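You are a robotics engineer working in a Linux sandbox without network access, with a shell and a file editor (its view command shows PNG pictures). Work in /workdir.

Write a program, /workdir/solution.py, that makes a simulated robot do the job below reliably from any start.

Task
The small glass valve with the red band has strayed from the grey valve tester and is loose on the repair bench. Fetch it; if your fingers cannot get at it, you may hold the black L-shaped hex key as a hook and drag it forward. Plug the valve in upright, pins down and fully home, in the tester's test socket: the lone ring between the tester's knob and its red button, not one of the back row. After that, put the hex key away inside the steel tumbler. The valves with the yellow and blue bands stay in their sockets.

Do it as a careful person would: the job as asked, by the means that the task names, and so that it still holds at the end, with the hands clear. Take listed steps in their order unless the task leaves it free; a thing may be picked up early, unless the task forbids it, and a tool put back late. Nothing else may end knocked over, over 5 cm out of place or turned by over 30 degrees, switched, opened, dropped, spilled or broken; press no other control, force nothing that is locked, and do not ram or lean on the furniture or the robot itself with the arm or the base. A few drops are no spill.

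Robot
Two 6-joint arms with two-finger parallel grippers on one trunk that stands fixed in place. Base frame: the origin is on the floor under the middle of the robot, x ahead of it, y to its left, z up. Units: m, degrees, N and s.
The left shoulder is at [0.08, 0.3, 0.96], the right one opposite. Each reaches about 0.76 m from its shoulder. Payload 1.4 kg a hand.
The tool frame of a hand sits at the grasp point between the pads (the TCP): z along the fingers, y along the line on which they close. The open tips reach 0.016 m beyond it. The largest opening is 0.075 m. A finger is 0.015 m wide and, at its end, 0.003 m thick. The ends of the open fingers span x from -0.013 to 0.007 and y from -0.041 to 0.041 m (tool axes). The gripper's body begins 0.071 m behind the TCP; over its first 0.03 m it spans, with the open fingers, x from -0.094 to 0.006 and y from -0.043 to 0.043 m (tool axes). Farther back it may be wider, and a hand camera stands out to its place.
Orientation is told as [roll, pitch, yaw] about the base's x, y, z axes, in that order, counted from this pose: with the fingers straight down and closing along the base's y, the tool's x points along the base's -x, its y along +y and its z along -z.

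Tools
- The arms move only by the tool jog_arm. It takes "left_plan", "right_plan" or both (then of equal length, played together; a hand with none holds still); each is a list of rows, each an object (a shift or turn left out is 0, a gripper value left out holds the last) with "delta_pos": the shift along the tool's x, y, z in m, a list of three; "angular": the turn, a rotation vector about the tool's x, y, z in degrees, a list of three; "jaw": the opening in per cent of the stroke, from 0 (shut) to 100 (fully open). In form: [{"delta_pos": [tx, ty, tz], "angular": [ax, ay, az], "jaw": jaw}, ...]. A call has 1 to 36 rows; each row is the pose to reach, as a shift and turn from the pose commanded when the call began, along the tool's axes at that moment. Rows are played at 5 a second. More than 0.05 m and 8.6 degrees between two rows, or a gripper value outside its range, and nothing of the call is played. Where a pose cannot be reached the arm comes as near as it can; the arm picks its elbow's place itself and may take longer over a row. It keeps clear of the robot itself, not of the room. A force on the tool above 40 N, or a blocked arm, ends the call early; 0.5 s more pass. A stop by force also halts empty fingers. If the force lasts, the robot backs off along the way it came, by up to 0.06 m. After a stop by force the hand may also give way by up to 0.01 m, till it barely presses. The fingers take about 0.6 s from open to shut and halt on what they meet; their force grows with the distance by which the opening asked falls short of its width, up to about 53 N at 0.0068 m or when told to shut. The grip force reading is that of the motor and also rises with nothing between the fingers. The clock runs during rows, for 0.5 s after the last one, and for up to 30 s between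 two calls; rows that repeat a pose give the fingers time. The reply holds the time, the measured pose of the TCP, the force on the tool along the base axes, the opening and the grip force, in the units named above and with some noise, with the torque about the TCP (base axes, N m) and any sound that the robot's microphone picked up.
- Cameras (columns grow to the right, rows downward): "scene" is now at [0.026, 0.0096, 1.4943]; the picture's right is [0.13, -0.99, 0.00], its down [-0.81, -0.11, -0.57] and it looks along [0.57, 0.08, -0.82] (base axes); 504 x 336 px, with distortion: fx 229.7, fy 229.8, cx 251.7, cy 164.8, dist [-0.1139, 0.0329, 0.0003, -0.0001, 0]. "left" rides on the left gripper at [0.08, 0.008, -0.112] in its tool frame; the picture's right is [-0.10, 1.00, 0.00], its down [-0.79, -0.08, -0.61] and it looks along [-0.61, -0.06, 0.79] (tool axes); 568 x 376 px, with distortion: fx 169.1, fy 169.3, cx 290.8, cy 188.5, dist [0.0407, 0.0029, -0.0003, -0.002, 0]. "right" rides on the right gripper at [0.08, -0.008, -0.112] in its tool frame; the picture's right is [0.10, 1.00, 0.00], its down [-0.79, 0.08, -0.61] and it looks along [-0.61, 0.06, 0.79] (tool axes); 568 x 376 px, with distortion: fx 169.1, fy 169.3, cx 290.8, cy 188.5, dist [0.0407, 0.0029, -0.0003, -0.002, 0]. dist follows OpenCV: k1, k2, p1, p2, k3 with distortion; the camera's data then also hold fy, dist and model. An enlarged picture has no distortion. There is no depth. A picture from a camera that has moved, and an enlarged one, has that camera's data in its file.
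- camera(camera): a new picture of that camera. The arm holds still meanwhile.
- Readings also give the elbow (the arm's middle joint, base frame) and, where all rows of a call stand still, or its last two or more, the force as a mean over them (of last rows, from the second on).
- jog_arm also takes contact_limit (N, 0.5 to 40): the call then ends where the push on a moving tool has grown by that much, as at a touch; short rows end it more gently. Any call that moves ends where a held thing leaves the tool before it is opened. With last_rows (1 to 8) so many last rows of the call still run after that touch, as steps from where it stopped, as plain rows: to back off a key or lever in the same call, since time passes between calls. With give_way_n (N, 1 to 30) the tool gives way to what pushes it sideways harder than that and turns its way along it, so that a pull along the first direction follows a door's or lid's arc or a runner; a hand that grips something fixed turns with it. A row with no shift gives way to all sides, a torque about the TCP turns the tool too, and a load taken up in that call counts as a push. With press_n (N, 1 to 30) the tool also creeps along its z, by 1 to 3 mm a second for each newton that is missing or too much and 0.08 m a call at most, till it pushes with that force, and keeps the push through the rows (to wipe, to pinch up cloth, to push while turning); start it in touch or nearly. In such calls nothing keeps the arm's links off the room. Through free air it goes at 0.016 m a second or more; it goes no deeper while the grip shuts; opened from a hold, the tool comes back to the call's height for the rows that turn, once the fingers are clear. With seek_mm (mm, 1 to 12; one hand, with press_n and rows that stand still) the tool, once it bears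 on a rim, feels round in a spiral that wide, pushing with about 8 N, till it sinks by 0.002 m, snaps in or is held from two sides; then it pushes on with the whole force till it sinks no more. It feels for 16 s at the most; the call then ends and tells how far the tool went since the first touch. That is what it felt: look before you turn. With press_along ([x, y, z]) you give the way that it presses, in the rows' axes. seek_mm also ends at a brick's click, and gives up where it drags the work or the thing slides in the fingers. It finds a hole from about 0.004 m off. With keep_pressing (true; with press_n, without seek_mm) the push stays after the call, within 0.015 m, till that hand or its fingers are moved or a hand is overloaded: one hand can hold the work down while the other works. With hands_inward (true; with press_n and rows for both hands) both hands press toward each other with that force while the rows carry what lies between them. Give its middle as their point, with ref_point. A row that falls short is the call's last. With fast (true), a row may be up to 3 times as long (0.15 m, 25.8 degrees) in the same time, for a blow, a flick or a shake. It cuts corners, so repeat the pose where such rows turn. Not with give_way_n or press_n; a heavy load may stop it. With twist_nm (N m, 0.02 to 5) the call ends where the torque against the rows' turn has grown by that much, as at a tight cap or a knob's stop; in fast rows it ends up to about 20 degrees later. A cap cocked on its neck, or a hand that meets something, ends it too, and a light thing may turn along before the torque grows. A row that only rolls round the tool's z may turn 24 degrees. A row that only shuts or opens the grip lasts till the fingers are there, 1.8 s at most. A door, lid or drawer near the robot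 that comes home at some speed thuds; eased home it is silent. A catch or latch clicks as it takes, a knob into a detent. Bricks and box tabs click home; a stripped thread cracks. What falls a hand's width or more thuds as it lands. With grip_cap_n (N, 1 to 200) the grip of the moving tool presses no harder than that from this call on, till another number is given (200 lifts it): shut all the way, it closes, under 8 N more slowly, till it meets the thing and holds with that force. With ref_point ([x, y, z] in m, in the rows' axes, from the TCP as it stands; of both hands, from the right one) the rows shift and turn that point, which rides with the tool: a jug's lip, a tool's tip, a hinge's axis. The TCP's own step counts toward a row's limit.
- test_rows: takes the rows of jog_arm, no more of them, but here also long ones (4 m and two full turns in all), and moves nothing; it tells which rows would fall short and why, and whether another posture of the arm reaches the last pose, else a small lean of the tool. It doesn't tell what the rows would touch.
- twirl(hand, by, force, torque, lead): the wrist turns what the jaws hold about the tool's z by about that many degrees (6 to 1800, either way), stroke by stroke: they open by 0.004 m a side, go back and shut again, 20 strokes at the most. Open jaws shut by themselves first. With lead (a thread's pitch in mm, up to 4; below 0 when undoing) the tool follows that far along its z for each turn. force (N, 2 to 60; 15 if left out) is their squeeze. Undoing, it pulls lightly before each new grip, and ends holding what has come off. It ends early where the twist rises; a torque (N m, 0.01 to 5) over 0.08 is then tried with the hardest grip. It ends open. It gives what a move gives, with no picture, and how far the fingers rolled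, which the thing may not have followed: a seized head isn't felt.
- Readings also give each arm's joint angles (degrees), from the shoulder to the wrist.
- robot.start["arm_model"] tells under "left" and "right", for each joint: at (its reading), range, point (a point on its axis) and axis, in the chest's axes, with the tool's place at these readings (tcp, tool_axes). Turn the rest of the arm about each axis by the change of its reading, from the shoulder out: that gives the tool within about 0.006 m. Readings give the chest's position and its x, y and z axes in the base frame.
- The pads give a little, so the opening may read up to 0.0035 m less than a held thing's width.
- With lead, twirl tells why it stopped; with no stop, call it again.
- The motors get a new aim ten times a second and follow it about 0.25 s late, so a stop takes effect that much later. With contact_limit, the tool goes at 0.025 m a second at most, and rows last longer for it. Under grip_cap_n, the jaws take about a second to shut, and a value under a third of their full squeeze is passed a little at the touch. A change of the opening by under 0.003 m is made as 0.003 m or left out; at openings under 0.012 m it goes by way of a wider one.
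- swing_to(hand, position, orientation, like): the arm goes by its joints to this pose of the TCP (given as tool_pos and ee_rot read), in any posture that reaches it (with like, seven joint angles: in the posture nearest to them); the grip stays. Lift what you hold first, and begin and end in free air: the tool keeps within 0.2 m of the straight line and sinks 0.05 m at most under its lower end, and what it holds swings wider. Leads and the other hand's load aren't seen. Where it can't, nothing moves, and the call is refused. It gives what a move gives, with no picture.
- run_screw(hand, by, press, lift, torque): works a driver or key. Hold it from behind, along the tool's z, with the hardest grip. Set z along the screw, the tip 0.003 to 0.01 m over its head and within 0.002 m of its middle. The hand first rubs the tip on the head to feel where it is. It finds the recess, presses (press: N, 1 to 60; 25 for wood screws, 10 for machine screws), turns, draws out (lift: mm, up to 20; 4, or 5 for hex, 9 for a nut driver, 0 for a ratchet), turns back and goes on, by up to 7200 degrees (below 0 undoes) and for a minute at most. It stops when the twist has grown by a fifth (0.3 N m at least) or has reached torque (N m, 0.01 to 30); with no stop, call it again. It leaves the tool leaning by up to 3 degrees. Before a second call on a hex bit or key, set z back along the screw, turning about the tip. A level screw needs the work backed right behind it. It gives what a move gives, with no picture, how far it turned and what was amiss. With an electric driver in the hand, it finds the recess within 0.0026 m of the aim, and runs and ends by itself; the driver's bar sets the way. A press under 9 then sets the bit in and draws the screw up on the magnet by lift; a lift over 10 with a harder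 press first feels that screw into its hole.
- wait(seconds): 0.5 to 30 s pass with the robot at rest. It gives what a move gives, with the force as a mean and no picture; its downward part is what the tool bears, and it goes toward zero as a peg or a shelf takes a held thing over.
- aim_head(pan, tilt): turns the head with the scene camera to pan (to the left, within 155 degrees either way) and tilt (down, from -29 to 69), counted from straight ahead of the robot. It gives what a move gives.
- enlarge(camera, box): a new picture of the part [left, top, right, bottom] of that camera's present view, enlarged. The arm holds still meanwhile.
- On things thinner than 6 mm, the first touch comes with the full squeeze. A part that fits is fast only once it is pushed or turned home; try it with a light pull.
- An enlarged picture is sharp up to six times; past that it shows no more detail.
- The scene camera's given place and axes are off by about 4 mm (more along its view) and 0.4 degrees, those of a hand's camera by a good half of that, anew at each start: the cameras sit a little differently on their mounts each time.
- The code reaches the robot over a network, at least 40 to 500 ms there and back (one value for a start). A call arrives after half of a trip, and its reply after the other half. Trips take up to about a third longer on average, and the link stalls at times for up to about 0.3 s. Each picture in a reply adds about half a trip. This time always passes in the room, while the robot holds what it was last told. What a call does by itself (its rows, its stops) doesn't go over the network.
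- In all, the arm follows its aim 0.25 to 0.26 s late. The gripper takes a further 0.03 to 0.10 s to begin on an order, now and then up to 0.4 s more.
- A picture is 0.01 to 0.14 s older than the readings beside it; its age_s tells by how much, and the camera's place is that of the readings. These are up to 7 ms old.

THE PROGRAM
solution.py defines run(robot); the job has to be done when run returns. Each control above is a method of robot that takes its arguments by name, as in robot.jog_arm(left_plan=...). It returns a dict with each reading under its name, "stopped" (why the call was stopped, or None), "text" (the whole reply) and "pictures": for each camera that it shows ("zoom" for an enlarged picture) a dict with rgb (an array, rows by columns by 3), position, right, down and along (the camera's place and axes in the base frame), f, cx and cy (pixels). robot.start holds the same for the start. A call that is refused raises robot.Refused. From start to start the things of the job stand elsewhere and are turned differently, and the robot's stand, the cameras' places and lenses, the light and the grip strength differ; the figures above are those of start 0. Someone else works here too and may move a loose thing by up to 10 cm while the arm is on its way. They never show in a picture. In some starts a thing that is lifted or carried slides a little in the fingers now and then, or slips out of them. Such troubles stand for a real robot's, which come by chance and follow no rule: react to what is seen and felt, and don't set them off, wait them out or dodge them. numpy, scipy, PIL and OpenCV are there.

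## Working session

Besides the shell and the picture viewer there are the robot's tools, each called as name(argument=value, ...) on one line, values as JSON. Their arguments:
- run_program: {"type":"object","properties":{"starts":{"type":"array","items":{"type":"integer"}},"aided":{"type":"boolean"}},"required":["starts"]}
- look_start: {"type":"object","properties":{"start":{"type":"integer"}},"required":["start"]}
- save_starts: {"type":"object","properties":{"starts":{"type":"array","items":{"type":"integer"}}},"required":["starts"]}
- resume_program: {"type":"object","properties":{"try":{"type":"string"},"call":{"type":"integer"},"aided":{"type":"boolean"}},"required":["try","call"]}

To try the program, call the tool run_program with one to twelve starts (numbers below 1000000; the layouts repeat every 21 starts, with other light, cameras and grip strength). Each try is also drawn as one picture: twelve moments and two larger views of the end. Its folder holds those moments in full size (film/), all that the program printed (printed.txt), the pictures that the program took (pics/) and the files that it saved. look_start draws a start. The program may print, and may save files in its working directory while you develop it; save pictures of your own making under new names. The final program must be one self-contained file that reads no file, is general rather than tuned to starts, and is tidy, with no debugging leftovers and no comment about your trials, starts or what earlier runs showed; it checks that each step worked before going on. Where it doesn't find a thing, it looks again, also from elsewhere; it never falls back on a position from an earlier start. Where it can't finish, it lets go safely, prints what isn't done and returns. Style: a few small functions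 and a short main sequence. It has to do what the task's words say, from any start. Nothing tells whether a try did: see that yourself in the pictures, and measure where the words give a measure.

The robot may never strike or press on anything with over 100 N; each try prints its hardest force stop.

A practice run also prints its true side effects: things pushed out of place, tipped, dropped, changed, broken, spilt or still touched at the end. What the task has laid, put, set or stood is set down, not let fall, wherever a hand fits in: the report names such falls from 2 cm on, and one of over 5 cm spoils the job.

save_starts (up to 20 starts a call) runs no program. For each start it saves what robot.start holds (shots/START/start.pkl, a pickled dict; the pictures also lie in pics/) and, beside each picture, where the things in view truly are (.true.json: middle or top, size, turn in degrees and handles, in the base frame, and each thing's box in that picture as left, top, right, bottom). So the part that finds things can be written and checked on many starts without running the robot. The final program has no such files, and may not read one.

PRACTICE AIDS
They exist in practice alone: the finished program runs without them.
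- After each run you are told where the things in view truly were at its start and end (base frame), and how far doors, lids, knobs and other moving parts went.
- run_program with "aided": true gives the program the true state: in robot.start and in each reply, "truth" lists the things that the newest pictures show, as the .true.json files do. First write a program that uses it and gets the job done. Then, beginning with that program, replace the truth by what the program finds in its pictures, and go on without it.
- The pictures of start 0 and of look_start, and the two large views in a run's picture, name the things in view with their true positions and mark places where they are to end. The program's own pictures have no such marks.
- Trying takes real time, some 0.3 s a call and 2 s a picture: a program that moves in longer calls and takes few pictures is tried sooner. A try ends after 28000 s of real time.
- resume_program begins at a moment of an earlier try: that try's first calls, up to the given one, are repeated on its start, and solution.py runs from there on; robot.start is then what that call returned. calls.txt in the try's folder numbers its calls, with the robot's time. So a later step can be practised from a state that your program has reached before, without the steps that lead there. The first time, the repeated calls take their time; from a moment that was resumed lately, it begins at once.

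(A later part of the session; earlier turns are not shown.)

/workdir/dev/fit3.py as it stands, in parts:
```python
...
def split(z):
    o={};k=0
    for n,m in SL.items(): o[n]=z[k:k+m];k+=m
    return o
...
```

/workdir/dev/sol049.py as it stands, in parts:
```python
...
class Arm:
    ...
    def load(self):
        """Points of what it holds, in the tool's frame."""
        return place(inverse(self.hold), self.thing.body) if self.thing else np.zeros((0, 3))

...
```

run_program(starts=[210,211,213,214,215,216,217,218,219,220])

```text
start 210: the program ran to its end; ended at 294 s after 156 calls; force stops 0; side effects: none; picture: runs/049_start210/film.png
truly, at the start (base frame, m): banded valve middle [0.7, 0.32, 0.853], turned 0.0 degrees; valve tester test socket middle [0.626, 0.06, 0.892], turned -90.0 degrees; hex key middle [0.509, 0.281, 0.822], turned 118.0 degrees; steel tumbler middle [0.524, -0.029, 0.864], turned 42.0 degrees; pickup winder crank middle [0.548, -0.37, 0.895], turned to 0.0 degrees (shut 0.0, open 360.0); turns counter reset button middle [0.608, -0.34, 0.944], slid to -0.0 (shut 0.0, open 0.003); heater voltage knob middle [0.626, 0.155, 0.899], turned to 0.0 degrees (shut 0.0, open 120.0); valve tester power switch middle [0.626, -0.14, 0.896], turned to -7.0 degrees (shut -7.0, open 7.0); shorts test button middle [0.621, -0.085, 0.894], slid to -0.0 (shut 0.0, open 0.003); pickup bobbin middle [0.716, -0.34, 0.895], turned to 0.0 degrees (shut 0.0, open 360.0); crimping lever middle [0.599, -0.55, 1.007], turned to -50.0 degrees (shut -50.0, open 3.0); emission test button middle [0.621, -0.03, 0.894], slid to -0.0 (shut 0.0, open 0.003); small parts drawer middle [0.636, 0.5, 0.716], slid to 0.0 (shut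 0.0, open 0.3); banded valve middle [0.741, 0.13, 0.918], turned -90.0 degrees; solder reel middle [0.766, 0.42, 0.834], turned 0.0 degrees; waxing sponge middle [0.536, -0.67, 0.836]
truly, at the end (base frame, m): banded valve middle [0.626, 0.06, 0.918], turned -24.0 degrees; valve tester test socket middle [0.626, 0.06, 0.892], turned -90.0 degrees; hex key middle [0.534, -0.034, 0.869], turned 140.0 degrees; steel tumbler middle [0.524, -0.029, 0.864], turned 42.0 degrees; crimping lever middle [0.599, -0.55, 1.007], turned to -50.0 degrees (shut -50.0, open 3.0); pickup winder crank middle [0.548, -0.37, 0.895], turned to 0.0 degrees (shut 0.0, open 360.0); turns counter reset button middle [0.608, -0.34, 0.944], slid to -0.0 (shut 0.0, open 0.003); waxing sponge middle [0.536, -0.67, 0.836]
truly, parts that move: pickup winder crank turns from 0 (shut) to 360 (open) degrees: 0 at the start, 0 to 0 on the way, 0 at the end; turns counter reset button slides from 0 (shut) to 3 (open) mm: -0 at the start, -0 to -0 on the way, -0 at the end; heater voltage knob turns from 0 (shut) to 120 (open) degrees: 0 at the start, 0 to 0 on the way, 0 at the end; valve tester power switch turns from -7 (shut) to 7 (open) degrees: -7 at the start, -7 to -7 on the way, -7 at the end; shorts test button slides from 0 (shut) to 3 (open) mm: -0 at the start, -0 to -0 on the way, -0 at the end; pickup bobbin turns from 0 (shut) to 360 (open) degrees: 0 at the start, 0 to 0 on the way, 0 at the end; crimping lever turns from -50 (shut) to 3 (open) degrees: -50 at the start, -50 to -50 on the way, -50 at the end; emission test button slides from 0 (shut) to 3 (open) mm: -0 at the start, -0 to -0 on the way, -0 at the end
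A try went wrong: the key is not in the fingers.

start 211: the program ran to its end; ended at 231 s after 133 calls; force stops 0; side effects: none; picture: runs/049_start211/film.png
truly, at the start (base frame, m): banded valve middle [0.7, 0.32, 0.853], turned 0.0 degrees; valve tester test socket middle [0.626, 0.06, 0.892], turned -90.0 degrees; hex key middle [0.53, 0.216, 0.822], turned 105.0 degrees; steel tumbler middle [0.527, -0.068, 0.864], turned -15.0 degrees; heater voltage knob middle [0.626, 0.155, 0.899], turned to 0.0 degrees (shut 0.0, open 120.0); valve tester power switch middle [0.626, -0.14, 0.896], turned to -7.0 degrees (shut -7.0, open 7.0); shorts test button middle [0.621, -0.085, 0.894], slid to -0.0 (shut 0.0, open 0.003); pickup bobbin middle [0.716, -0.34, 0.895], turned to 0.0 degrees (shut 0.0, open 360.0); crimping lever middle [0.599, -0.55, 1.007], turned to -50.0 degrees (shut -50.0, open 3.0); emission test button middle [0.621, -0.03, 0.894], slid to -0.0 (shut 0.0, open 0.003); small parts drawer middle [0.636, 0.5, 0.716], slid to 0.0 (shut 0.0, open 0.3); banded valve middle [0.741, 0.13, 0.918], turned -90.0 degrees; waxing sponge middle [0.536, -0.67, 0.836]; banded valve middle [0.741, 0.08, 0.918], turned -90.0 degrees; soldering iron middle [0.781, 0.53, 0.863], turned -90.0 degrees; string drawer middle [0.636, 0.0, 0.716], slid to 0.0 (shut 0.0, open 0.3)
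truly, at the end (base frame, m): banded valve middle [0.626, 0.06, 0.918], turned -30.0 degrees; valve tester test socket middle [0.626, 0.06, 0.892], turned -90.0 degrees; hex key middle [0.534, -0.077, 0.869], turned 131.0 degrees; steel tumbler middle [0.527, -0.068, 0.864], turned -15.0 degrees; crimping lever middle [0.599, -0.55, 1.007], turned to -50.0 degrees (shut -50.0, open 3.0); waxing sponge middle [0.536, -0.67, 0.836]
truly, parts that move: heater voltage knob turns from 0 (shut) to 120 (open) degrees: 0 at the start, 0 to 0 on the way, 0 at the end; valve tester power switch turns from -7 (shut) to 7 (open) degrees: -7 at the start, -7 to -7 on the way, -7 at the end; shorts test button slides from 0 (shut) to 3 (open) mm: -0 at the start, -0 to -0 on the way, -0 at the end; pickup bobbin turns from 0 (shut) to 360 (open) degrees: 0 at the start, 0 to 0 on the way, 0 at the end; crimping lever turns from -50 (shut) to 3 (open) degrees: -50 at the start, -50 to -50 on the way, -50 at the end; emission test button slides from 0 (shut) to 3 (open) mm: -0 at the start, -0 to -0 on the way, -0 at the end; small parts drawer slides from 0 (shut) to 300 (open) mm: 0 at the start, 0 to 0 on the way, 0 at the end; string drawer slides from 0 (shut) to 300 (open) mm: 0 at the start, 0 to 0 on the way, 0 at the end
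A try went wrong: the left arm stopped: stopped in row 6 (left hand): the held thing left the tool; the commanded pose is now the measured one.

start 213: the program ran to its end; ended at 242 s after 130 calls; force stops 0; side effects: none; picture: runs/049_start213/film.png
truly, at the start (base frame, m): banded valve middle [0.7, 0.27, 0.853], turned 0.0 degrees; valve tester test socket middle [0.626, 0.01, 0.892], turned -90.0 degrees; hex key middle [0.549, 0.212, 0.822], turned -151.0 degrees; steel tumbler middle [0.524, -0.13, 0.864], turned -87.0 degrees; pickup winder crank middle [0.548, -0.42, 0.895], turned to 0.0 degrees (shut 0.0, open 360.0); turns counter reset button middle [0.608, -0.39, 0.944], slid to -0.0 (shut 0.0, open 0.003); shorts test button middle [0.621, -0.135, 0.894], slid to -0.0 (shut 0.0, open 0.003); heater voltage knob middle [0.626, 0.105, 0.899], turned to 0.0 degrees (shut 0.0, open 120.0); emission test button middle [0.621, -0.08, 0.894], slid to -0.0 (shut 0.0, open 0.003); small parts drawer middle [0.636, 0.45, 0.716], slid to 0.0 (shut 0.0, open 0.3); solder reel middle [0.766, 0.37, 0.834], turned 0.0 degrees; crimping lever middle [0.599, -0.6, 1.007], turned to -50.0 degrees (shut -50.0, open 3.0); string drawer middle [0.636, -0.05, 0.716], slid to 0.0 (shut 0.0, open 0.3); soldering iron middle [0.781, 0.48, 0.863], turned -90.0 degrees; soldering iron stand middle [0.756, 0.48, 0.846], turned -90.0 degrees; banded valve middle [0.741, 0.08, 0.918], turned -90.0 degrees
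truly, at the end (base frame, m): banded valve middle [0.626, 0.01, 0.918], turned -30.0 degrees; valve tester test socket middle [0.626, 0.01, 0.892], turned -90.0 degrees; hex key middle [0.532, -0.137, 0.869], turned 124.0 degrees; steel tumbler middle [0.524, -0.13, 0.864], turned -88.0 degrees; crimping lever middle [0.599, -0.6, 1.007], turned to -50.0 degrees (shut -50.0, open 3.0); pickup winder crank middle [0.548, -0.42, 0.895], turned to 0.0 degrees (shut 0.0, open 360.0); turns counter reset button middle [0.608, -0.39, 0.944], slid to -0.0 (shut 0.0, open 0.003); waxing sponge middle [0.536, -0.72, 0.836]
truly, parts that move: pickup winder crank turns from 0 (shut) to 360 (open) degrees: 0 at the start, 0 to 0 on the way, 0 at the end; turns counter reset button slides from 0 (shut) to 3 (open) mm: -0 at the start, -0 to -0 on the way, -0 at the end; shorts test button slides from 0 (shut) to 3 (open) mm: -0 at the start, -0 to -0 on the way, -0 at the end; heater voltage knob turns from 0 (shut) to 120 (open) degrees: 0 at the start, 0 to 0 on the way, 0 at the end; emission test button slides from 0 (shut) to 3 (open) mm: -0 at the start, -0 to -0 on the way, -0 at the end; small parts drawer slides from 0 (shut) to 300 (open) mm: 0 at the start, 0 to 0 on the way, 0 at the end; crimping lever turns from -50 (shut) to 3 (open) degrees: -50 at the start, -50 to -50 on the way, -50 at the end; string drawer slides from 0 (shut) to 300 (open) mm: 0 at the start, 0 to 0 on the way, 0 at the end

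start 214: the program ran to its end; ended at 178 s after 110 calls; force stops 0; side effects: none; picture: runs/049_start214/film.png
truly, at the start (base frame, m): banded valve middle [0.269, 0.792, 0.853], turned 45.0 degrees; hex key middle [0.141, 0.653, 0.822], turned 123.0 degrees; steel tumbler middle [0.553, 0.294, 0.864], turned 57.0 degrees; shorts test button middle [0.499, 0.45, 0.894], slid to -0.0 (shut 0.0, open 0.003); emission test button middle [0.46, 0.489, 0.894], slid to -0.0 (shut 0.0, open 0.003); pickup winder crank middle [0.649, 0.196, 0.895], turned to 0.0 degrees (shut 0.0, open 360.0); string drawer middle [0.45, 0.521, 0.716], slid to 0.0 (shut 0.0, open 0.3); emission meter needle middle [0.531, 0.563, 0.894], turned to -0.0 degrees (shut 0.0, open 80.0)
truly, at the end (base frame, m): banded valve middle [0.4, 0.556, 0.918], turned 12.0 degrees; hex key middle [0.558, 0.291, 0.867], turned 146.0 degrees; steel tumbler middle [0.553, 0.294, 0.864], turned 57.0 degrees
truly, parts that move: shorts test button slides from 0 (shut) to 3 (open) mm: -0 at the start, -0 to -0 on the way, -0 at the end; emission test button slides from 0 (shut) to 3 (open) mm: -0 at the start, -0 to -0 on the way, -0 at the end; pickup winder crank turns from 0 (shut) to 360 (open) degrees: 0 at the start, 0 to 0 on the way, 0 at the end; string drawer slides from 0 (shut) to 300 (open) mm: 0 at the start, 0 to 0 on the way, 0 at the end; emission meter needle turns from 0 (shut) to 80 (open) degrees: -0 at the start, -0 to -0 on the way, -0 at the end; crimping lever turns from -50 (shut) to 3 (open) degrees: -50 at the start, -50 to -50 on the way, -50 at the end; dummy load switch turns from -7 (shut) to 7 (open) degrees: -7 at the start, -7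 to -7 on the way, -7 at the end; heater voltage knob turns from 0 (shut) to 120 (open) degrees: 0 at the start, 0 to 0 on the way, 0 at the end

start 215: the program ran to its end; ended at 276 s after 125 calls; force stops 0; side effects: none; picture: runs/049_start215/film.png
truly, at the start (base frame, m): banded valve middle [0.7, 0.32, 0.853], turned 0.0 degrees; valve tester test socket middle [0.626, 0.06, 0.892], turned -90.0 degrees; hex key middle [0.536, 0.267, 0.822], turned -42.0 degrees; steel tumbler middle [0.509, -0.014, 0.864], turned 176.0 degrees; pickup winder crank middle [0.548, -0.37, 0.895], turned to 0.0 degrees (shut 0.0, open 360.0); heater voltage knob middle [0.626, 0.155, 0.899], turned to 0.0 degrees (shut 0.0, open 120.0); valve tester power switch middle [0.626, -0.14, 0.896], turned to -7.0 degrees (shut -7.0, open 7.0); shorts test button middle [0.621, -0.085, 0.894], slid to -0.0 (shut 0.0, open 0.003); crimping lever middle [0.599, -0.55, 1.007], turned to -50.0 degrees (shut -50.0, open 3.0); emission test button middle [0.621, -0.03, 0.894], slid to -0.0 (shut 0.0, open 0.003); small parts drawer middle [0.636, 0.5, 0.716], slid to 0.0 (shut 0.0, open 0.3); banded valve middle [0.741, 0.13, 0.918], turned -90.0 degrees; waxing sponge middle [0.536, -0.67, 0.836]; banded valve middle [0.741, 0.08, 0.918], turned -90.0 degrees; string drawer middle [0.636, 0.0, 0.716], slid to 0.0 (shut 0.0, open 0.3); soldering iron middle [0.781, 0.53, 0.863], turned -90.0 degrees
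truly, at the end (base frame, m): banded valve middle [0.626, 0.06, 0.918], turned -24.0 degrees; valve tester test socket middle [0.626, 0.06, 0.892], turned -90.0 degrees; hex key middle [0.518, -0.021, 0.87], turned 142.0 degrees; steel tumbler middle [0.509, -0.014, 0.864], turned 176.0 degrees; crimping lever middle [0.599, -0.55, 1.007], turned to -50.0 degrees (shut -50.0, open 3.0); pickup winder crank middle [0.548, -0.37, 0.895], turned to 0.0 degrees (shut 0.0, open 360.0); waxing sponge middle [0.536, -0.67, 0.836]; turns counter reset button middle [0.608, -0.34, 0.944], slid to -0.0 (shut 0.0, open 0.003)
truly, parts that move: pickup winder crank turns from 0 (shut) to 360 (open) degrees: 0 at the start, 0 to 0 on the way, 0 at the end; heater voltage knob turns from 0 (shut) to 120 (open) degrees: 0 at the start, 0 to 0 on the way, 0 at the end; valve tester power switch turns from -7 (shut) to 7 (open) degrees: -7 at the start, -7 to -7 on the way, -7 at the end; shorts test button slides from 0 (shut) to 3 (open) mm: -0 at the start, -0 to -0 on the way, -0 at the end; crimping lever turns from -50 (shut) to 3 (open) degrees: -50 at the start, -50 to -50 on the way, -50 at the end; emission test button slides from 0 (shut) to 3 (open) mm: -0 at the start, -0 to -0 on the way, -0 at the end; small parts drawer slides from 0 (shut) to 300 (open) mm: 0 at the start, 0 to 0 on the way, 0 at the end; string drawer slides from 0 (shut) to 300 (open) mm: 0 at the start, 0 to 0 on the way, 0 at the end

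start 216: the program ran to its end; ended at 192 s after 116 calls; force stops 0; side effects: none; picture: runs/049_start216/film.png
truly, at the start (base frame, m): banded valve middle [0.304, 0.757, 0.853], turned 45.0 degrees; valve tester test socket middle [0.436, 0.52, 0.892], turned -45.0 degrees; hex key middle [0.176, 0.658, 0.822], turned -25.0 degrees; steel tumbler middle [0.45, 0.346, 0.864], turned -103.0 degrees; small parts drawer middle [0.132, 0.839, 0.716], slid to 0.0 (shut 0.0, open 0.3); heater voltage knob middle [0.368, 0.588, 0.899], turned to 0.0 degrees (shut 0.0, open 120.0); solder reel middle [0.28, 0.874, 0.834], turned 45.0 degrees; soldering iron middle [0.213, 0.962, 0.863], turned -45.0 degrees; soldering iron stand middle [0.195, 0.945, 0.846], turned -45.0 degrees; iron cord middle [0.032, 0.982, 0.826]; banded valve middle [0.467, 0.651, 0.918], turned -45.0 degrees; extractor power switch middle [0.441, 0.858, 0.861], turned to -7.0 degrees (shut -7.0, open 7.0); banded valve middle [0.503, 0.616, 0.918], turned -45.0 degrees; emission test button middle [0.496, 0.453, 0.894], slid to -0.0 (shut 0.0, open 0.003)
truly, at the end (base frame, m): banded valve middle [0.436, 0.52, 0.918], turned 7.0 degrees; valve tester test socket middle [0.436, 0.52, 0.892], turned -45.0 degrees; hex key middle [0.461, 0.348, 0.87], turned 178.0 degrees; steel tumbler middle [0.45, 0.346, 0.864], turned -103.0 degrees; heater voltage knob middle [0.368, 0.588, 0.899], turned to 0.0 degrees (shut 0.0, open 120.0); soldering iron middle [0.213, 0.962, 0.863], turned -45.0 degrees; small parts drawer middle [0.132, 0.839, 0.716], slid to 0.0 (shut 0.0, open 0.3); iron cord middle [0.032, 0.982, 0.826]
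truly, parts that move: small parts drawer slides from 0 (shut) to 300 (open) mm: 0 at the start, 0 to 0 on the way, 0 at the end; heater voltage knob turns from 0 (shut) to 120 (open) degrees: 0 at the start, 0 to 0 on the way, 0 at the end; extractor power switch turns from -7 (shut) to 7 (open) degrees: -7 at the start, -7 to -7 on the way, -7 at the end; emission test button slides from 0 (shut) to 3 (open) mm: -0 at the start, -0 to -0 on the way, -0 at the end; extractor fan turns from 0 (shut) to 360 (open) degrees: -0 at the start, -0 to -0 on the way, -0 at the end; shorts test button slides from 0 (shut) to 3 (open) mm: -0 at the start, -0 to -0 on the way, -0 at the end; valve tester power switch turns from -7 (shut) to 7 (open) degrees: -7 at the start, -7 to -7 on the way, -7 at the end; supply voltage knob turns from 0 (shut) to 210 (open) degrees: 0 at the start, 0 to 0 on the way, 0 at the end

start 217: the program ran to its end; ended at 344 s after 148 calls; force stops 0; side effects: none; picture: runs/049_start217/film.png
truly, at the start (base frame, m): banded valve middle [0.7, 0.32, 0.853], turned 0.0 degrees; valve tester test socket middle [0.626, 0.06, 0.892], turned -90.0 degrees; hex key middle [0.5, 0.259, 0.822], turned 80.0 degrees; steel tumbler middle [0.511, -0.115, 0.864], turned -75.0 degrees; heater voltage knob middle [0.626, 0.155, 0.899], turned to 0.0 degrees (shut 0.0, open 120.0); valve tester power switch middle [0.626, -0.14, 0.896], turned to -7.0 degrees (shut -7.0, open 7.0); shorts test button middle [0.621, -0.085, 0.894], slid to -0.0 (shut 0.0, open 0.003); pickup bobbin middle [0.716, -0.34, 0.895], turned to 0.0 degrees (shut 0.0, open 360.0); crimping lever middle [0.599, -0.55, 1.007], turned to -50.0 degrees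 (shut -50.0, open 3.0); emission test button middle [0.621, -0.03, 0.894], slid to -0.0 (shut 0.0, open 0.003); small parts drawer middle [0.636, 0.5, 0.716], slid to 0.0 (shut 0.0, open 0.3); banded valve middle [0.741, 0.13, 0.918], turned -90.0 degrees; solder reel middle [0.766, 0.42, 0.834], turned 0.0 degrees; waxing sponge middle [0.536, -0.67, 0.836]; banded valve middle [0.741, 0.08, 0.918], turned -90.0 degrees; string drawer middle [0.636, 0.0, 0.716], slid to 0.0 (shut 0.0, open 0.3)
truly, at the end (base frame, m): banded valve middle [0.626, 0.06, 0.918], turned -24.0 degrees; valve tester test socket middle [0.626, 0.06, 0.892], turned -90.0 degrees; hex key middle [0.52, -0.113, 0.871], turned 163.0 degrees; steel tumbler middle [0.511, -0.115, 0.864], turned -75.0 degrees; crimping lever middle [0.599, -0.55, 1.007], turned to -50.0 degrees (shut -50.0, open 3.0); pickup winder crank middle [0.548, -0.37, 0.895], turned to 0.0 degrees (shut 0.0, open 360.0); waxing sponge middle [0.536, -0.67, 0.836]; turns counter reset button middle [0.608, -0.34, 0.944], slid to -0.0 (shut 0.0, open 0.003)
truly, parts that move: heater voltage knob turns from 0 (shut) to 120 (open) degrees: 0 at the start, 0 to 0 on the way, 0 at the end; valve tester power switch turns from -7 (shut) to 7 (open) degrees: -7 at the start, -7 to -7 on the way, -7 at the end; shorts test button slides from 0 (shut) to 3 (open) mm: -0 at the start, -0 to -0 on the way, -0 at the end; pickup bobbin turns from 0 (shut) to 360 (open) degrees: 0 at the start, 0 to 0 on the way, 0 at the end; crimping lever turns from -50 (shut) to 3 (open) degrees: -50 at the start, -50 to -50 on the way, -50 at the end; emission test button slides from 0 (shut) to 3 (open) mm: -0 at the start, -0 to -0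 on the way, -0 at the end; small parts drawer slides from 0 (shut) to 300 (open) mm: 0 at the start, 0 to 0 on the way, 0 at the end; string drawer slides from 0 (shut) to 300 (open) mm: 0 at the start, 0 to 0 on the way, 0 at the end
A try went wrong: the key is not in the fingers.

start 218: the program ran to its end; ended at 245 s after 126 calls; force stops 0; side effects: none; picture: runs/049_start218/film.png
truly, at the start (base frame, m): banded valve middle [0.7, 0.37, 0.853], turned 0.0 degrees; valve tester test socket middle [0.626, 0.11, 0.892], turned -90.0 degrees; hex key middle [0.525, 0.423, 0.822], turned -16.0 degrees; steel tumbler middle [0.534, -0.186, 0.864], turned -45.0 degrees; pickup winder crank middle [0.548, -0.32, 0.895], turned to 0.0 degrees (shut 0.0, open 360.0); turns counter reset button middle [0.608, -0.29, 0.944], slid to -0.0 (shut 0.0, open 0.003); heater voltage knob middle [0.626, 0.205, 0.899], turned to 0.0 degrees (shut 0.0, open 120.0); crimping lever middle [0.599, -0.5, 1.007], turned to -50.0 degrees (shut -50.0, open 3.0); valve tester power switch middle [0.626, -0.09, 0.896], turned to -7.0 degrees (shut -7.0, open 7.0); pickup bobbin middle [0.716, -0.29, 0.895], turned to 0.0 degrees (shut 0.0, open 360.0); waxing sponge middle [0.536, -0.62, 0.836]; shorts test button middle [0.621, -0.035, 0.894], slid to -0.0 (shut 0.0, open 0.003); emission test button middle [0.621, 0.02, 0.894], slid to -0.0 (shut 0.0, open 0.003); banded valve middle [0.741, 0.18, 0.918], turned -90.0 degrees; banded valve middle [0.741, 0.13, 0.918], turned -90.0 degrees; small parts drawer middle [0.636, 0.55, 0.716], slid to 0.0 (shut 0.0, open 0.3)
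truly, at the end (base frame, m): banded valve middle [0.626, 0.11, 0.918], turned -24.0 degrees; valve tester test socket middle [0.626, 0.11, 0.892], turned -90.0 degrees; hex key middle [0.541, -0.185, 0.871], turned 170.0 degrees; steel tumbler middle [0.534, -0.186, 0.864], turned -45.0 degrees; crimping lever middle [0.599, -0.5, 1.007], turned to -50.0 degrees (shut -50.0, open 3.0); waxing sponge middle [0.536, -0.62, 0.836]; pickup winder crank middle [0.548, -0.32, 0.895], turned to 0.0 degrees (shut 0.0, open 360.0)
truly, parts that move: pickup winder crank turns from 0 (shut) to 360 (open) degrees: 0 at the start, 0 to 0 on the way, 0 at the end; turns counter reset button slides from 0 (shut) to 3 (open) mm: -0 at the start, -0 to -0 on the way, -0 at the end; heater voltage knob turns from 0 (shut) to 120 (open) degrees: 0 at the start, 0 to 0 on the way, 0 at the end; crimping lever turns from -50 (shut) to 3 (open) degrees: -50 at the start, -50 to -50 on the way, -50 at the end; valve tester power switch turns from -7 (shut) to 7 (open) degrees: -7 at the start, -7 to -7 on the way, -7 at the end; pickup bobbin turns from 0 (shut) to 360 (open) degrees: 0 at the start, 0 to 0 on the way, 0 at the end; shorts test button slides from 0 (shut) to 3 (open) mm: -0 at the start, -0 to -0 on the way, -0 at the end; emission test button slides from 0 (shut) to 3 (open) mm: -0 at the start, -0 to -0 on the way, -0 at the end

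start 219: the program ran to its end; ended at 267 s after 151 calls; force stops 0; side effects: none; picture: runs/049_start219/film.png
truly, at the start (base frame, m): banded valve middle [0.7, 0.32, 0.853], turned 0.0 degrees; valve tester test socket middle [0.626, 0.06, 0.892], turned -90.0 degrees; hex key middle [0.544, 0.193, 0.822], turned -111.0 degrees; steel tumbler middle [0.531, -0.059, 0.864], turned -133.0 degrees; turns counter reset button middle [0.608, -0.34, 0.944], slid to -0.0 (shut 0.0, open 0.003); heater voltage knob middle [0.626, 0.155, 0.899], turned to 0.0 degrees (shut 0.0, open 120.0); valve tester power switch middle [0.626, -0.14, 0.896], turned to -7.0 degrees (shut -7.0, open 7.0); shorts test button middle [0.621, -0.085, 0.894], slid to -0.0 (shut 0.0, open 0.003); crimping lever middle [0.599, -0.55, 1.007], turned to -50.0 degrees (shut -50.0, open 3.0); emission test button middle [0.621, -0.03, 0.894], slid to -0.0 (shut 0.0, open 0.003); small parts drawer middle [0.636, 0.5, 0.716], slid to 0.0 (shut 0.0, open 0.3); banded valve middle [0.741, 0.13, 0.918], turned -90.0 degrees; solder reel middle [0.766, 0.42, 0.834], turned 0.0 degrees; waxing sponge middle [0.536, -0.67, 0.836]; banded valve middle [0.741, 0.08, 0.918], turned -90.0 degrees; string drawer middle [0.636, 0.0, 0.716], slid to 0.0 (shut 0.0, open 0.3)
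truly, at the end (base frame, m): banded valve middle [0.626, 0.06, 0.918], turned -24.0 degrees; valve tester test socket middle [0.626, 0.06, 0.892], turned -90.0 degrees; hex key middle [0.539, -0.065, 0.87], turned 138.0 degrees; steel tumbler middle [0.53, -0.059, 0.864], turned -133.0 degrees; crimping lever middle [0.599, -0.55, 1.007], turned to -50.0 degrees (shut -50.0, open 3.0); pickup winder crank middle [0.548, -0.37, 0.895], turned to 0.0 degrees (shut 0.0, open 360.0); waxing sponge middle [0.536, -0.67, 0.836]; turns counter reset button middle [0.608, -0.34, 0.944], slid to -0.0 (shut 0.0, open 0.003)
truly, parts that move: turns counter reset button slides from 0 (shut) to 3 (open) mm: -0 at the start, -0 to -0 on the way, -0 at the end; heater voltage knob turns from 0 (shut) to 120 (open) degrees: 0 at the start, 0 to 0 on the way, 0 at the end; valve tester power switch turns from -7 (shut) to 7 (open) degrees: -7 at the start, -7 to -7 on the way, -7 at the end; shorts test button slides from 0 (shut) to 3 (open) mm: -0 at the start, -0 to -0 on the way, -0 at the end; crimping lever turns from -50 (shut) to 3 (open) degrees: -50 at the start, -50 to -50 on the way, -50 at the end; emission test button slides from 0 (shut) to 3 (open) mm: -0 at the start, -0 to -0 on the way, -0 at the end; small parts drawer slides from 0 (shut) to 300 (open) mm: 0 at the start, 0 to 0 on the way, 0 at the end; string drawer slides from 0 (shut) to 300 (open) mm: 0 at the start, 0 to 0 on the way, 0 at the end
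A try went wrong: the left arm stopped: stopped in row 5 (left hand): the held thing left the tool; the commanded pose is now the measured one.

start 220: the program ran to its end; ended at 287 s after 149 calls; force stops 0; side effects: none; picture: runs/049_start220/film.png
truly, at the start (base frame, m): banded valve middle [0.7, 0.27, 0.853], turned 0.0 degrees; valve tester test socket middle [0.626, 0.01, 0.892], turned -90.0 degrees; hex key middle [0.567, 0.299, 0.822], turned 84.0 degrees; steel tumbler middle [0.515, -0.291, 0.864], turned 75.0 degrees; pickup winder crank middle [0.548, -0.42, 0.895], turned to 0.0 degrees (shut 0.0, open 360.0); turns counter reset button middle [0.608, -0.39, 0.944], slid to -0.0 (shut 0.0, open 0.003); shorts test button middle [0.621, -0.135, 0.894], slid to -0.0 (shut 0.0, open 0.003); heater voltage knob middle [0.626, 0.105, 0.899], turned to 0.0 degrees (shut 0.0, open 120.0); emission test button middle [0.621, -0.08, 0.894], slid to -0.0 (shut 0.0, open 0.003); small parts drawer middle [0.636, 0.45, 0.716], slid to 0.0 (shut 0.0, open 0.3); solder reel middle [0.766, 0.37, 0.834], turned 0.0 degrees; crimping lever middle [0.599, -0.6, 1.007], turned to -50.0 degrees (shut -50.0, open 3.0); string drawer middle [0.636, -0.05, 0.716], slid to 0.0 (shut 0.0, open 0.3); soldering iron middle [0.781, 0.48, 0.863], turned -90.0 degrees; soldering iron stand middle [0.756, 0.48, 0.846], turned -90.0 degrees; banded valve middle [0.741, 0.08, 0.918], turned -90.0 degrees
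truly, at the end (base frame, m): banded valve middle [0.626, 0.01, 0.918], turned -23.0 degrees; valve tester test socket middle [0.626, 0.01, 0.892], turned -90.0 degrees; hex key middle [0.525, -0.29, 0.871], turned 161.0 degrees; steel tumbler middle [0.515, -0.291, 0.864], turned 75.0 degrees; crimping lever middle [0.599, -0.6, 1.007], turned to -50.0 degrees (shut -50.0, open 3.0); pickup winder crank middle [0.548, -0.42, 0.895], turned to 0.0 degrees (shut 0.0, open 360.0); turns counter reset button middle [0.608, -0.39, 0.944], slid to -0.0 (shut 0.0, open 0.003); waxing sponge middle [0.536, -0.72, 0.836]
truly, parts that move: pickup winder crank turns from 0 (shut) to 360 (open) degrees: 0 at the start, 0 to 0 on the way, 0 at the end; turns counter reset button slides from 0 (shut) to 3 (open) mm: -0 at the start, -0 to -0 on the way, -0 at the end; shorts test button slides from 0 (shut) to 3 (open) mm: -0 at the start, -0 to -0 on the way, -0 at the end; heater voltage knob turns from 0 (shut) to 120 (open) degrees: 0 at the start, 0 to 0 on the way, 0 at the end; emission test button slides from 0 (shut) to 3 (open) mm: -0 at the start, -0 to -0 on the way, -0 at the end; small parts drawer slides from 0 (shut) to 300 (open) mm: 0 at the start, 0 to 0 on the way, 0 at the end; crimping lever turns from -50 (shut) to 3 (open) degrees: -50 at the start, -50 to -50 on the way, -50 at the end; string drawer slides from 0 (shut) to 300 (open) mm: 0 at the start, 0 to 0 on the way, 0 at the end
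A try went wrong: the key is not in the fingers.
```

```bash
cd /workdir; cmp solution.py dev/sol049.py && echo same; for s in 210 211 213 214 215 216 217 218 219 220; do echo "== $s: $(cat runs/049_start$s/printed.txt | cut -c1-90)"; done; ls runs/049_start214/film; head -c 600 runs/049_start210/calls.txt
```

```text
same
== 210: A try went wrong: the key is not in the fingers.
== 211: A try went wrong: the left arm stopped: stopped in row 6 (left hand): the held thing left 
== 213: 
== 214: 
== 215: 
== 216: 
== 217: A try went wrong: the key is not in the fingers.
== 218: 
== 219: A try went wrong: the left arm stopped: stopped in row 5 (left hand): the held thing left 
== 220: A try went wrong: the key is not in the fingers.
00_0s.png
01_14s.png
02_31s.png
03_46s.png
04_62s.png
05_77s.png
06_96s.png
07_107s.png
08_130s.png
09_146s.png
10_166s.png
11_178s.png
1 1.8 s jog_arm
2 5.8 s jog_arm
3 7.6 s jog_arm
4 10.6 s jog_arm
5 10.7 s camera
6 11.9 s enlarge
7 13.3 s camera
8 13.4 s enlarge
9 13.7 s enlarge
10 13.9 s enlarge
11 14.2 s camera
12 14.4 s enlarge
13 15.0 s enlarge
14 22.0 s jog_arm
15 22.1 s camera
16 26.3 s jog_arm
17 26.4 s camera
18 33.5 s jog_arm
19 33.5 s camera
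20 39.4 s jog_arm
21 39.5 s camera
22 44.5 s jog_arm
23 44.6 s camera
24 47.0 s jog_arm
25 47.1 s camera
26 49.5 s jog_arm
27 53.9 s jog_arm
28 54.0 s camera
29 54.2 s enlarge
30 55.4 s jog_arm
31 56.8 s jog_arm
32 60.8 s jog_arm
33 62.4 s jog_arm
34 63.5 s jog_arm
35 65.3 s 
```

View /workdir/runs/049_start214/film.png

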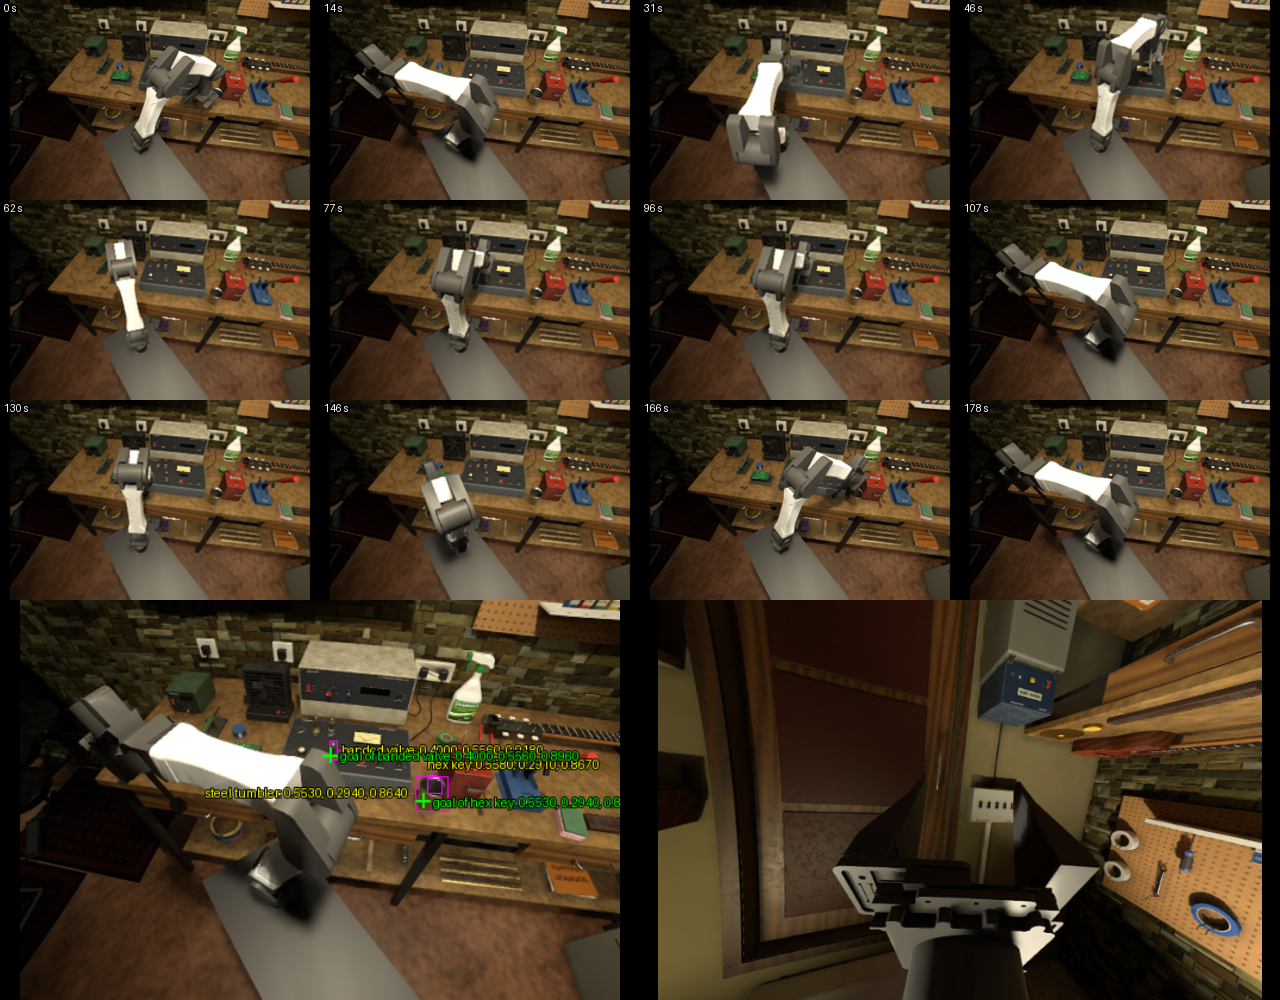

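```bash
cd /workdir; ls runs/049_start214/pics | tail -30 | tr '\n' ' '; echo; cat runs/049_start214/calls.txt | awk '{printf "%s:%s ", $1, substr($4,1,3)}' | fold -w 200; python3 -c "
import json,glob
f=sorted(glob.glob('/workdir/runs/049_start214/pics/*.json'))[-1]; print(f); print(str(json.load(open(f)))[:500])"
```

```text
104_zoom.json 104_zoom.png 106_left.json 106_left.png 107_zoom.json 107_zoom.png 109_left.json 109_left.png 110_zoom.json 110_zoom.png 115_scene.json 115_scene.png 116_zoom.json 116_zoom.png 117_zoom.json 117_zoom.png 120_scene.json 120_scene.png 121_zoom.json 121_zoom.png 122_zoom.json 122_zoom.png 127_scene.json 127_scene.png 128_zoom.json 128_zoom.png 129_zoom.json 129_zoom.png 130_zoom.json 130_zoom.png 
1:jog 2:jog 3:jog 4:jog 5:cam 6:enl 7:cam 8:enl 9:enl 10:enl 11:cam 12:enl 13:enl 14:jog 15:cam 16:jog 17:cam 18:jog 19:cam 20:jog 21:cam 22:jog 23:cam 24:jog 25:cam 26:jog 27:jog 28:cam 29:enl 30:jog
 31:jog 32:jog 33:jog 34:jog 35:jog 36:jog 37:jog 38:jog 39:jog 40:cam 41:cam 42:enl 43:enl 44:jog 45:jog 46:jog 47:jog 48:jog 49:jog 50:jog 51:jog 52:jog 53:swi 54:jog 55:jog 56:cam 57:cam 58:enl 59:
enl 60:jog 61:cam 62:enl 63:enl 64:enl 65:cam 66:enl 67:enl 68:enl 69:enl 70:jog 71:cam 72:enl 73:jog 74:jog 75:cam 76:enl 77:jog 78:jog 79:jog 80:jog 81:jog 82:jog 83:jog 84:jog 85:cam 86:enl 87:jog 
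88:cam 89:enl 90:jog 91:cam 92:enl 93:jog 94:jog 95:jog 96:cam 97:enl 98:enl 99:jog 100:jog 101:cam 102:enl 103:enl 104:jog 105:jog 106:jog 107:cam 108:enl 109:enl 110:enl /workdir/runs/049_start214/pics/130_zoom.json
{'position': [-0.0012, 0.0615, 1.4988], 'right': [0.8081, -0.5891, 0.0], 'down': [-0.4625, -0.6345, -0.6192], 'along': [0.3647, 0.5004, -0.7852], 'f': 1324.3, 'cx': -291.6, 'cy': 220.2, 'age_s': 0.023}
```

```bash
cd /workdir; cat > dev/t57.py <<'EOF'
import sys, glob, re, os
import numpy as np, cv2
tiles=[]
for run in sys.argv[2:]:
    calls=[l.split() for l in open(f'runs/{run}/calls.txt') if l.strip() and l.split()[0].isdigit()]
    kinds=[c[3] for c in calls]
    shots=[k for k in kinds if k in('camera','enlarge')]
    files=sorted(glob.glob(f'runs/{run}/pics/*.png'), key=lambda f:int(os.path.basename(f).split('_')[0]))
    names=[os.path.basename(f) for f in files]
    # valve check = last  hand, scene, zoom, zoom  group
    idx=[i for i in range(len(names)-3) if re.search('left|right',names[i]) and 'scene' in names[i+1] and 'zoom' in names[i+2] and 'zoom' in names[i+3] and int(names[i+1].split('_')[0])-int(names[i].split('_')[0])==1]
    def crop(f,frac):
        im=cv2.imread(f); h,w=im.shape[:2]; s=int(h*frac/2)
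        return cv2.resize(im[h//2-s:h//2+s,w//2-s:w//2+s],(250,250),interpolation=cv2.INTER_AREA)
    t=np.vstack([crop(files[idx[-1]+2],1.0),crop(files[-1],0.75)])
    t=np.clip(255*(t/255.)**0.75,0,255).astype(np.uint8)
    cv2.putText(t,run[-3:],(5,18),0,0.6,(0,255,255),2); tiles.append(t)
while len(tiles)%5: tiles.append(tiles[0]*0)
cv2.imwrite(sys.argv[1],np.vstack([np.hstack(tiles[i:i+5]) for i in range(0,len(tiles),5)]))
EOF
python3 dev/t57.py dev/ends049.png $(for s in 210 211 213 214 215 216 217 218 219 220; do echo 049_start$s; done)
```

```text
(no output)
```

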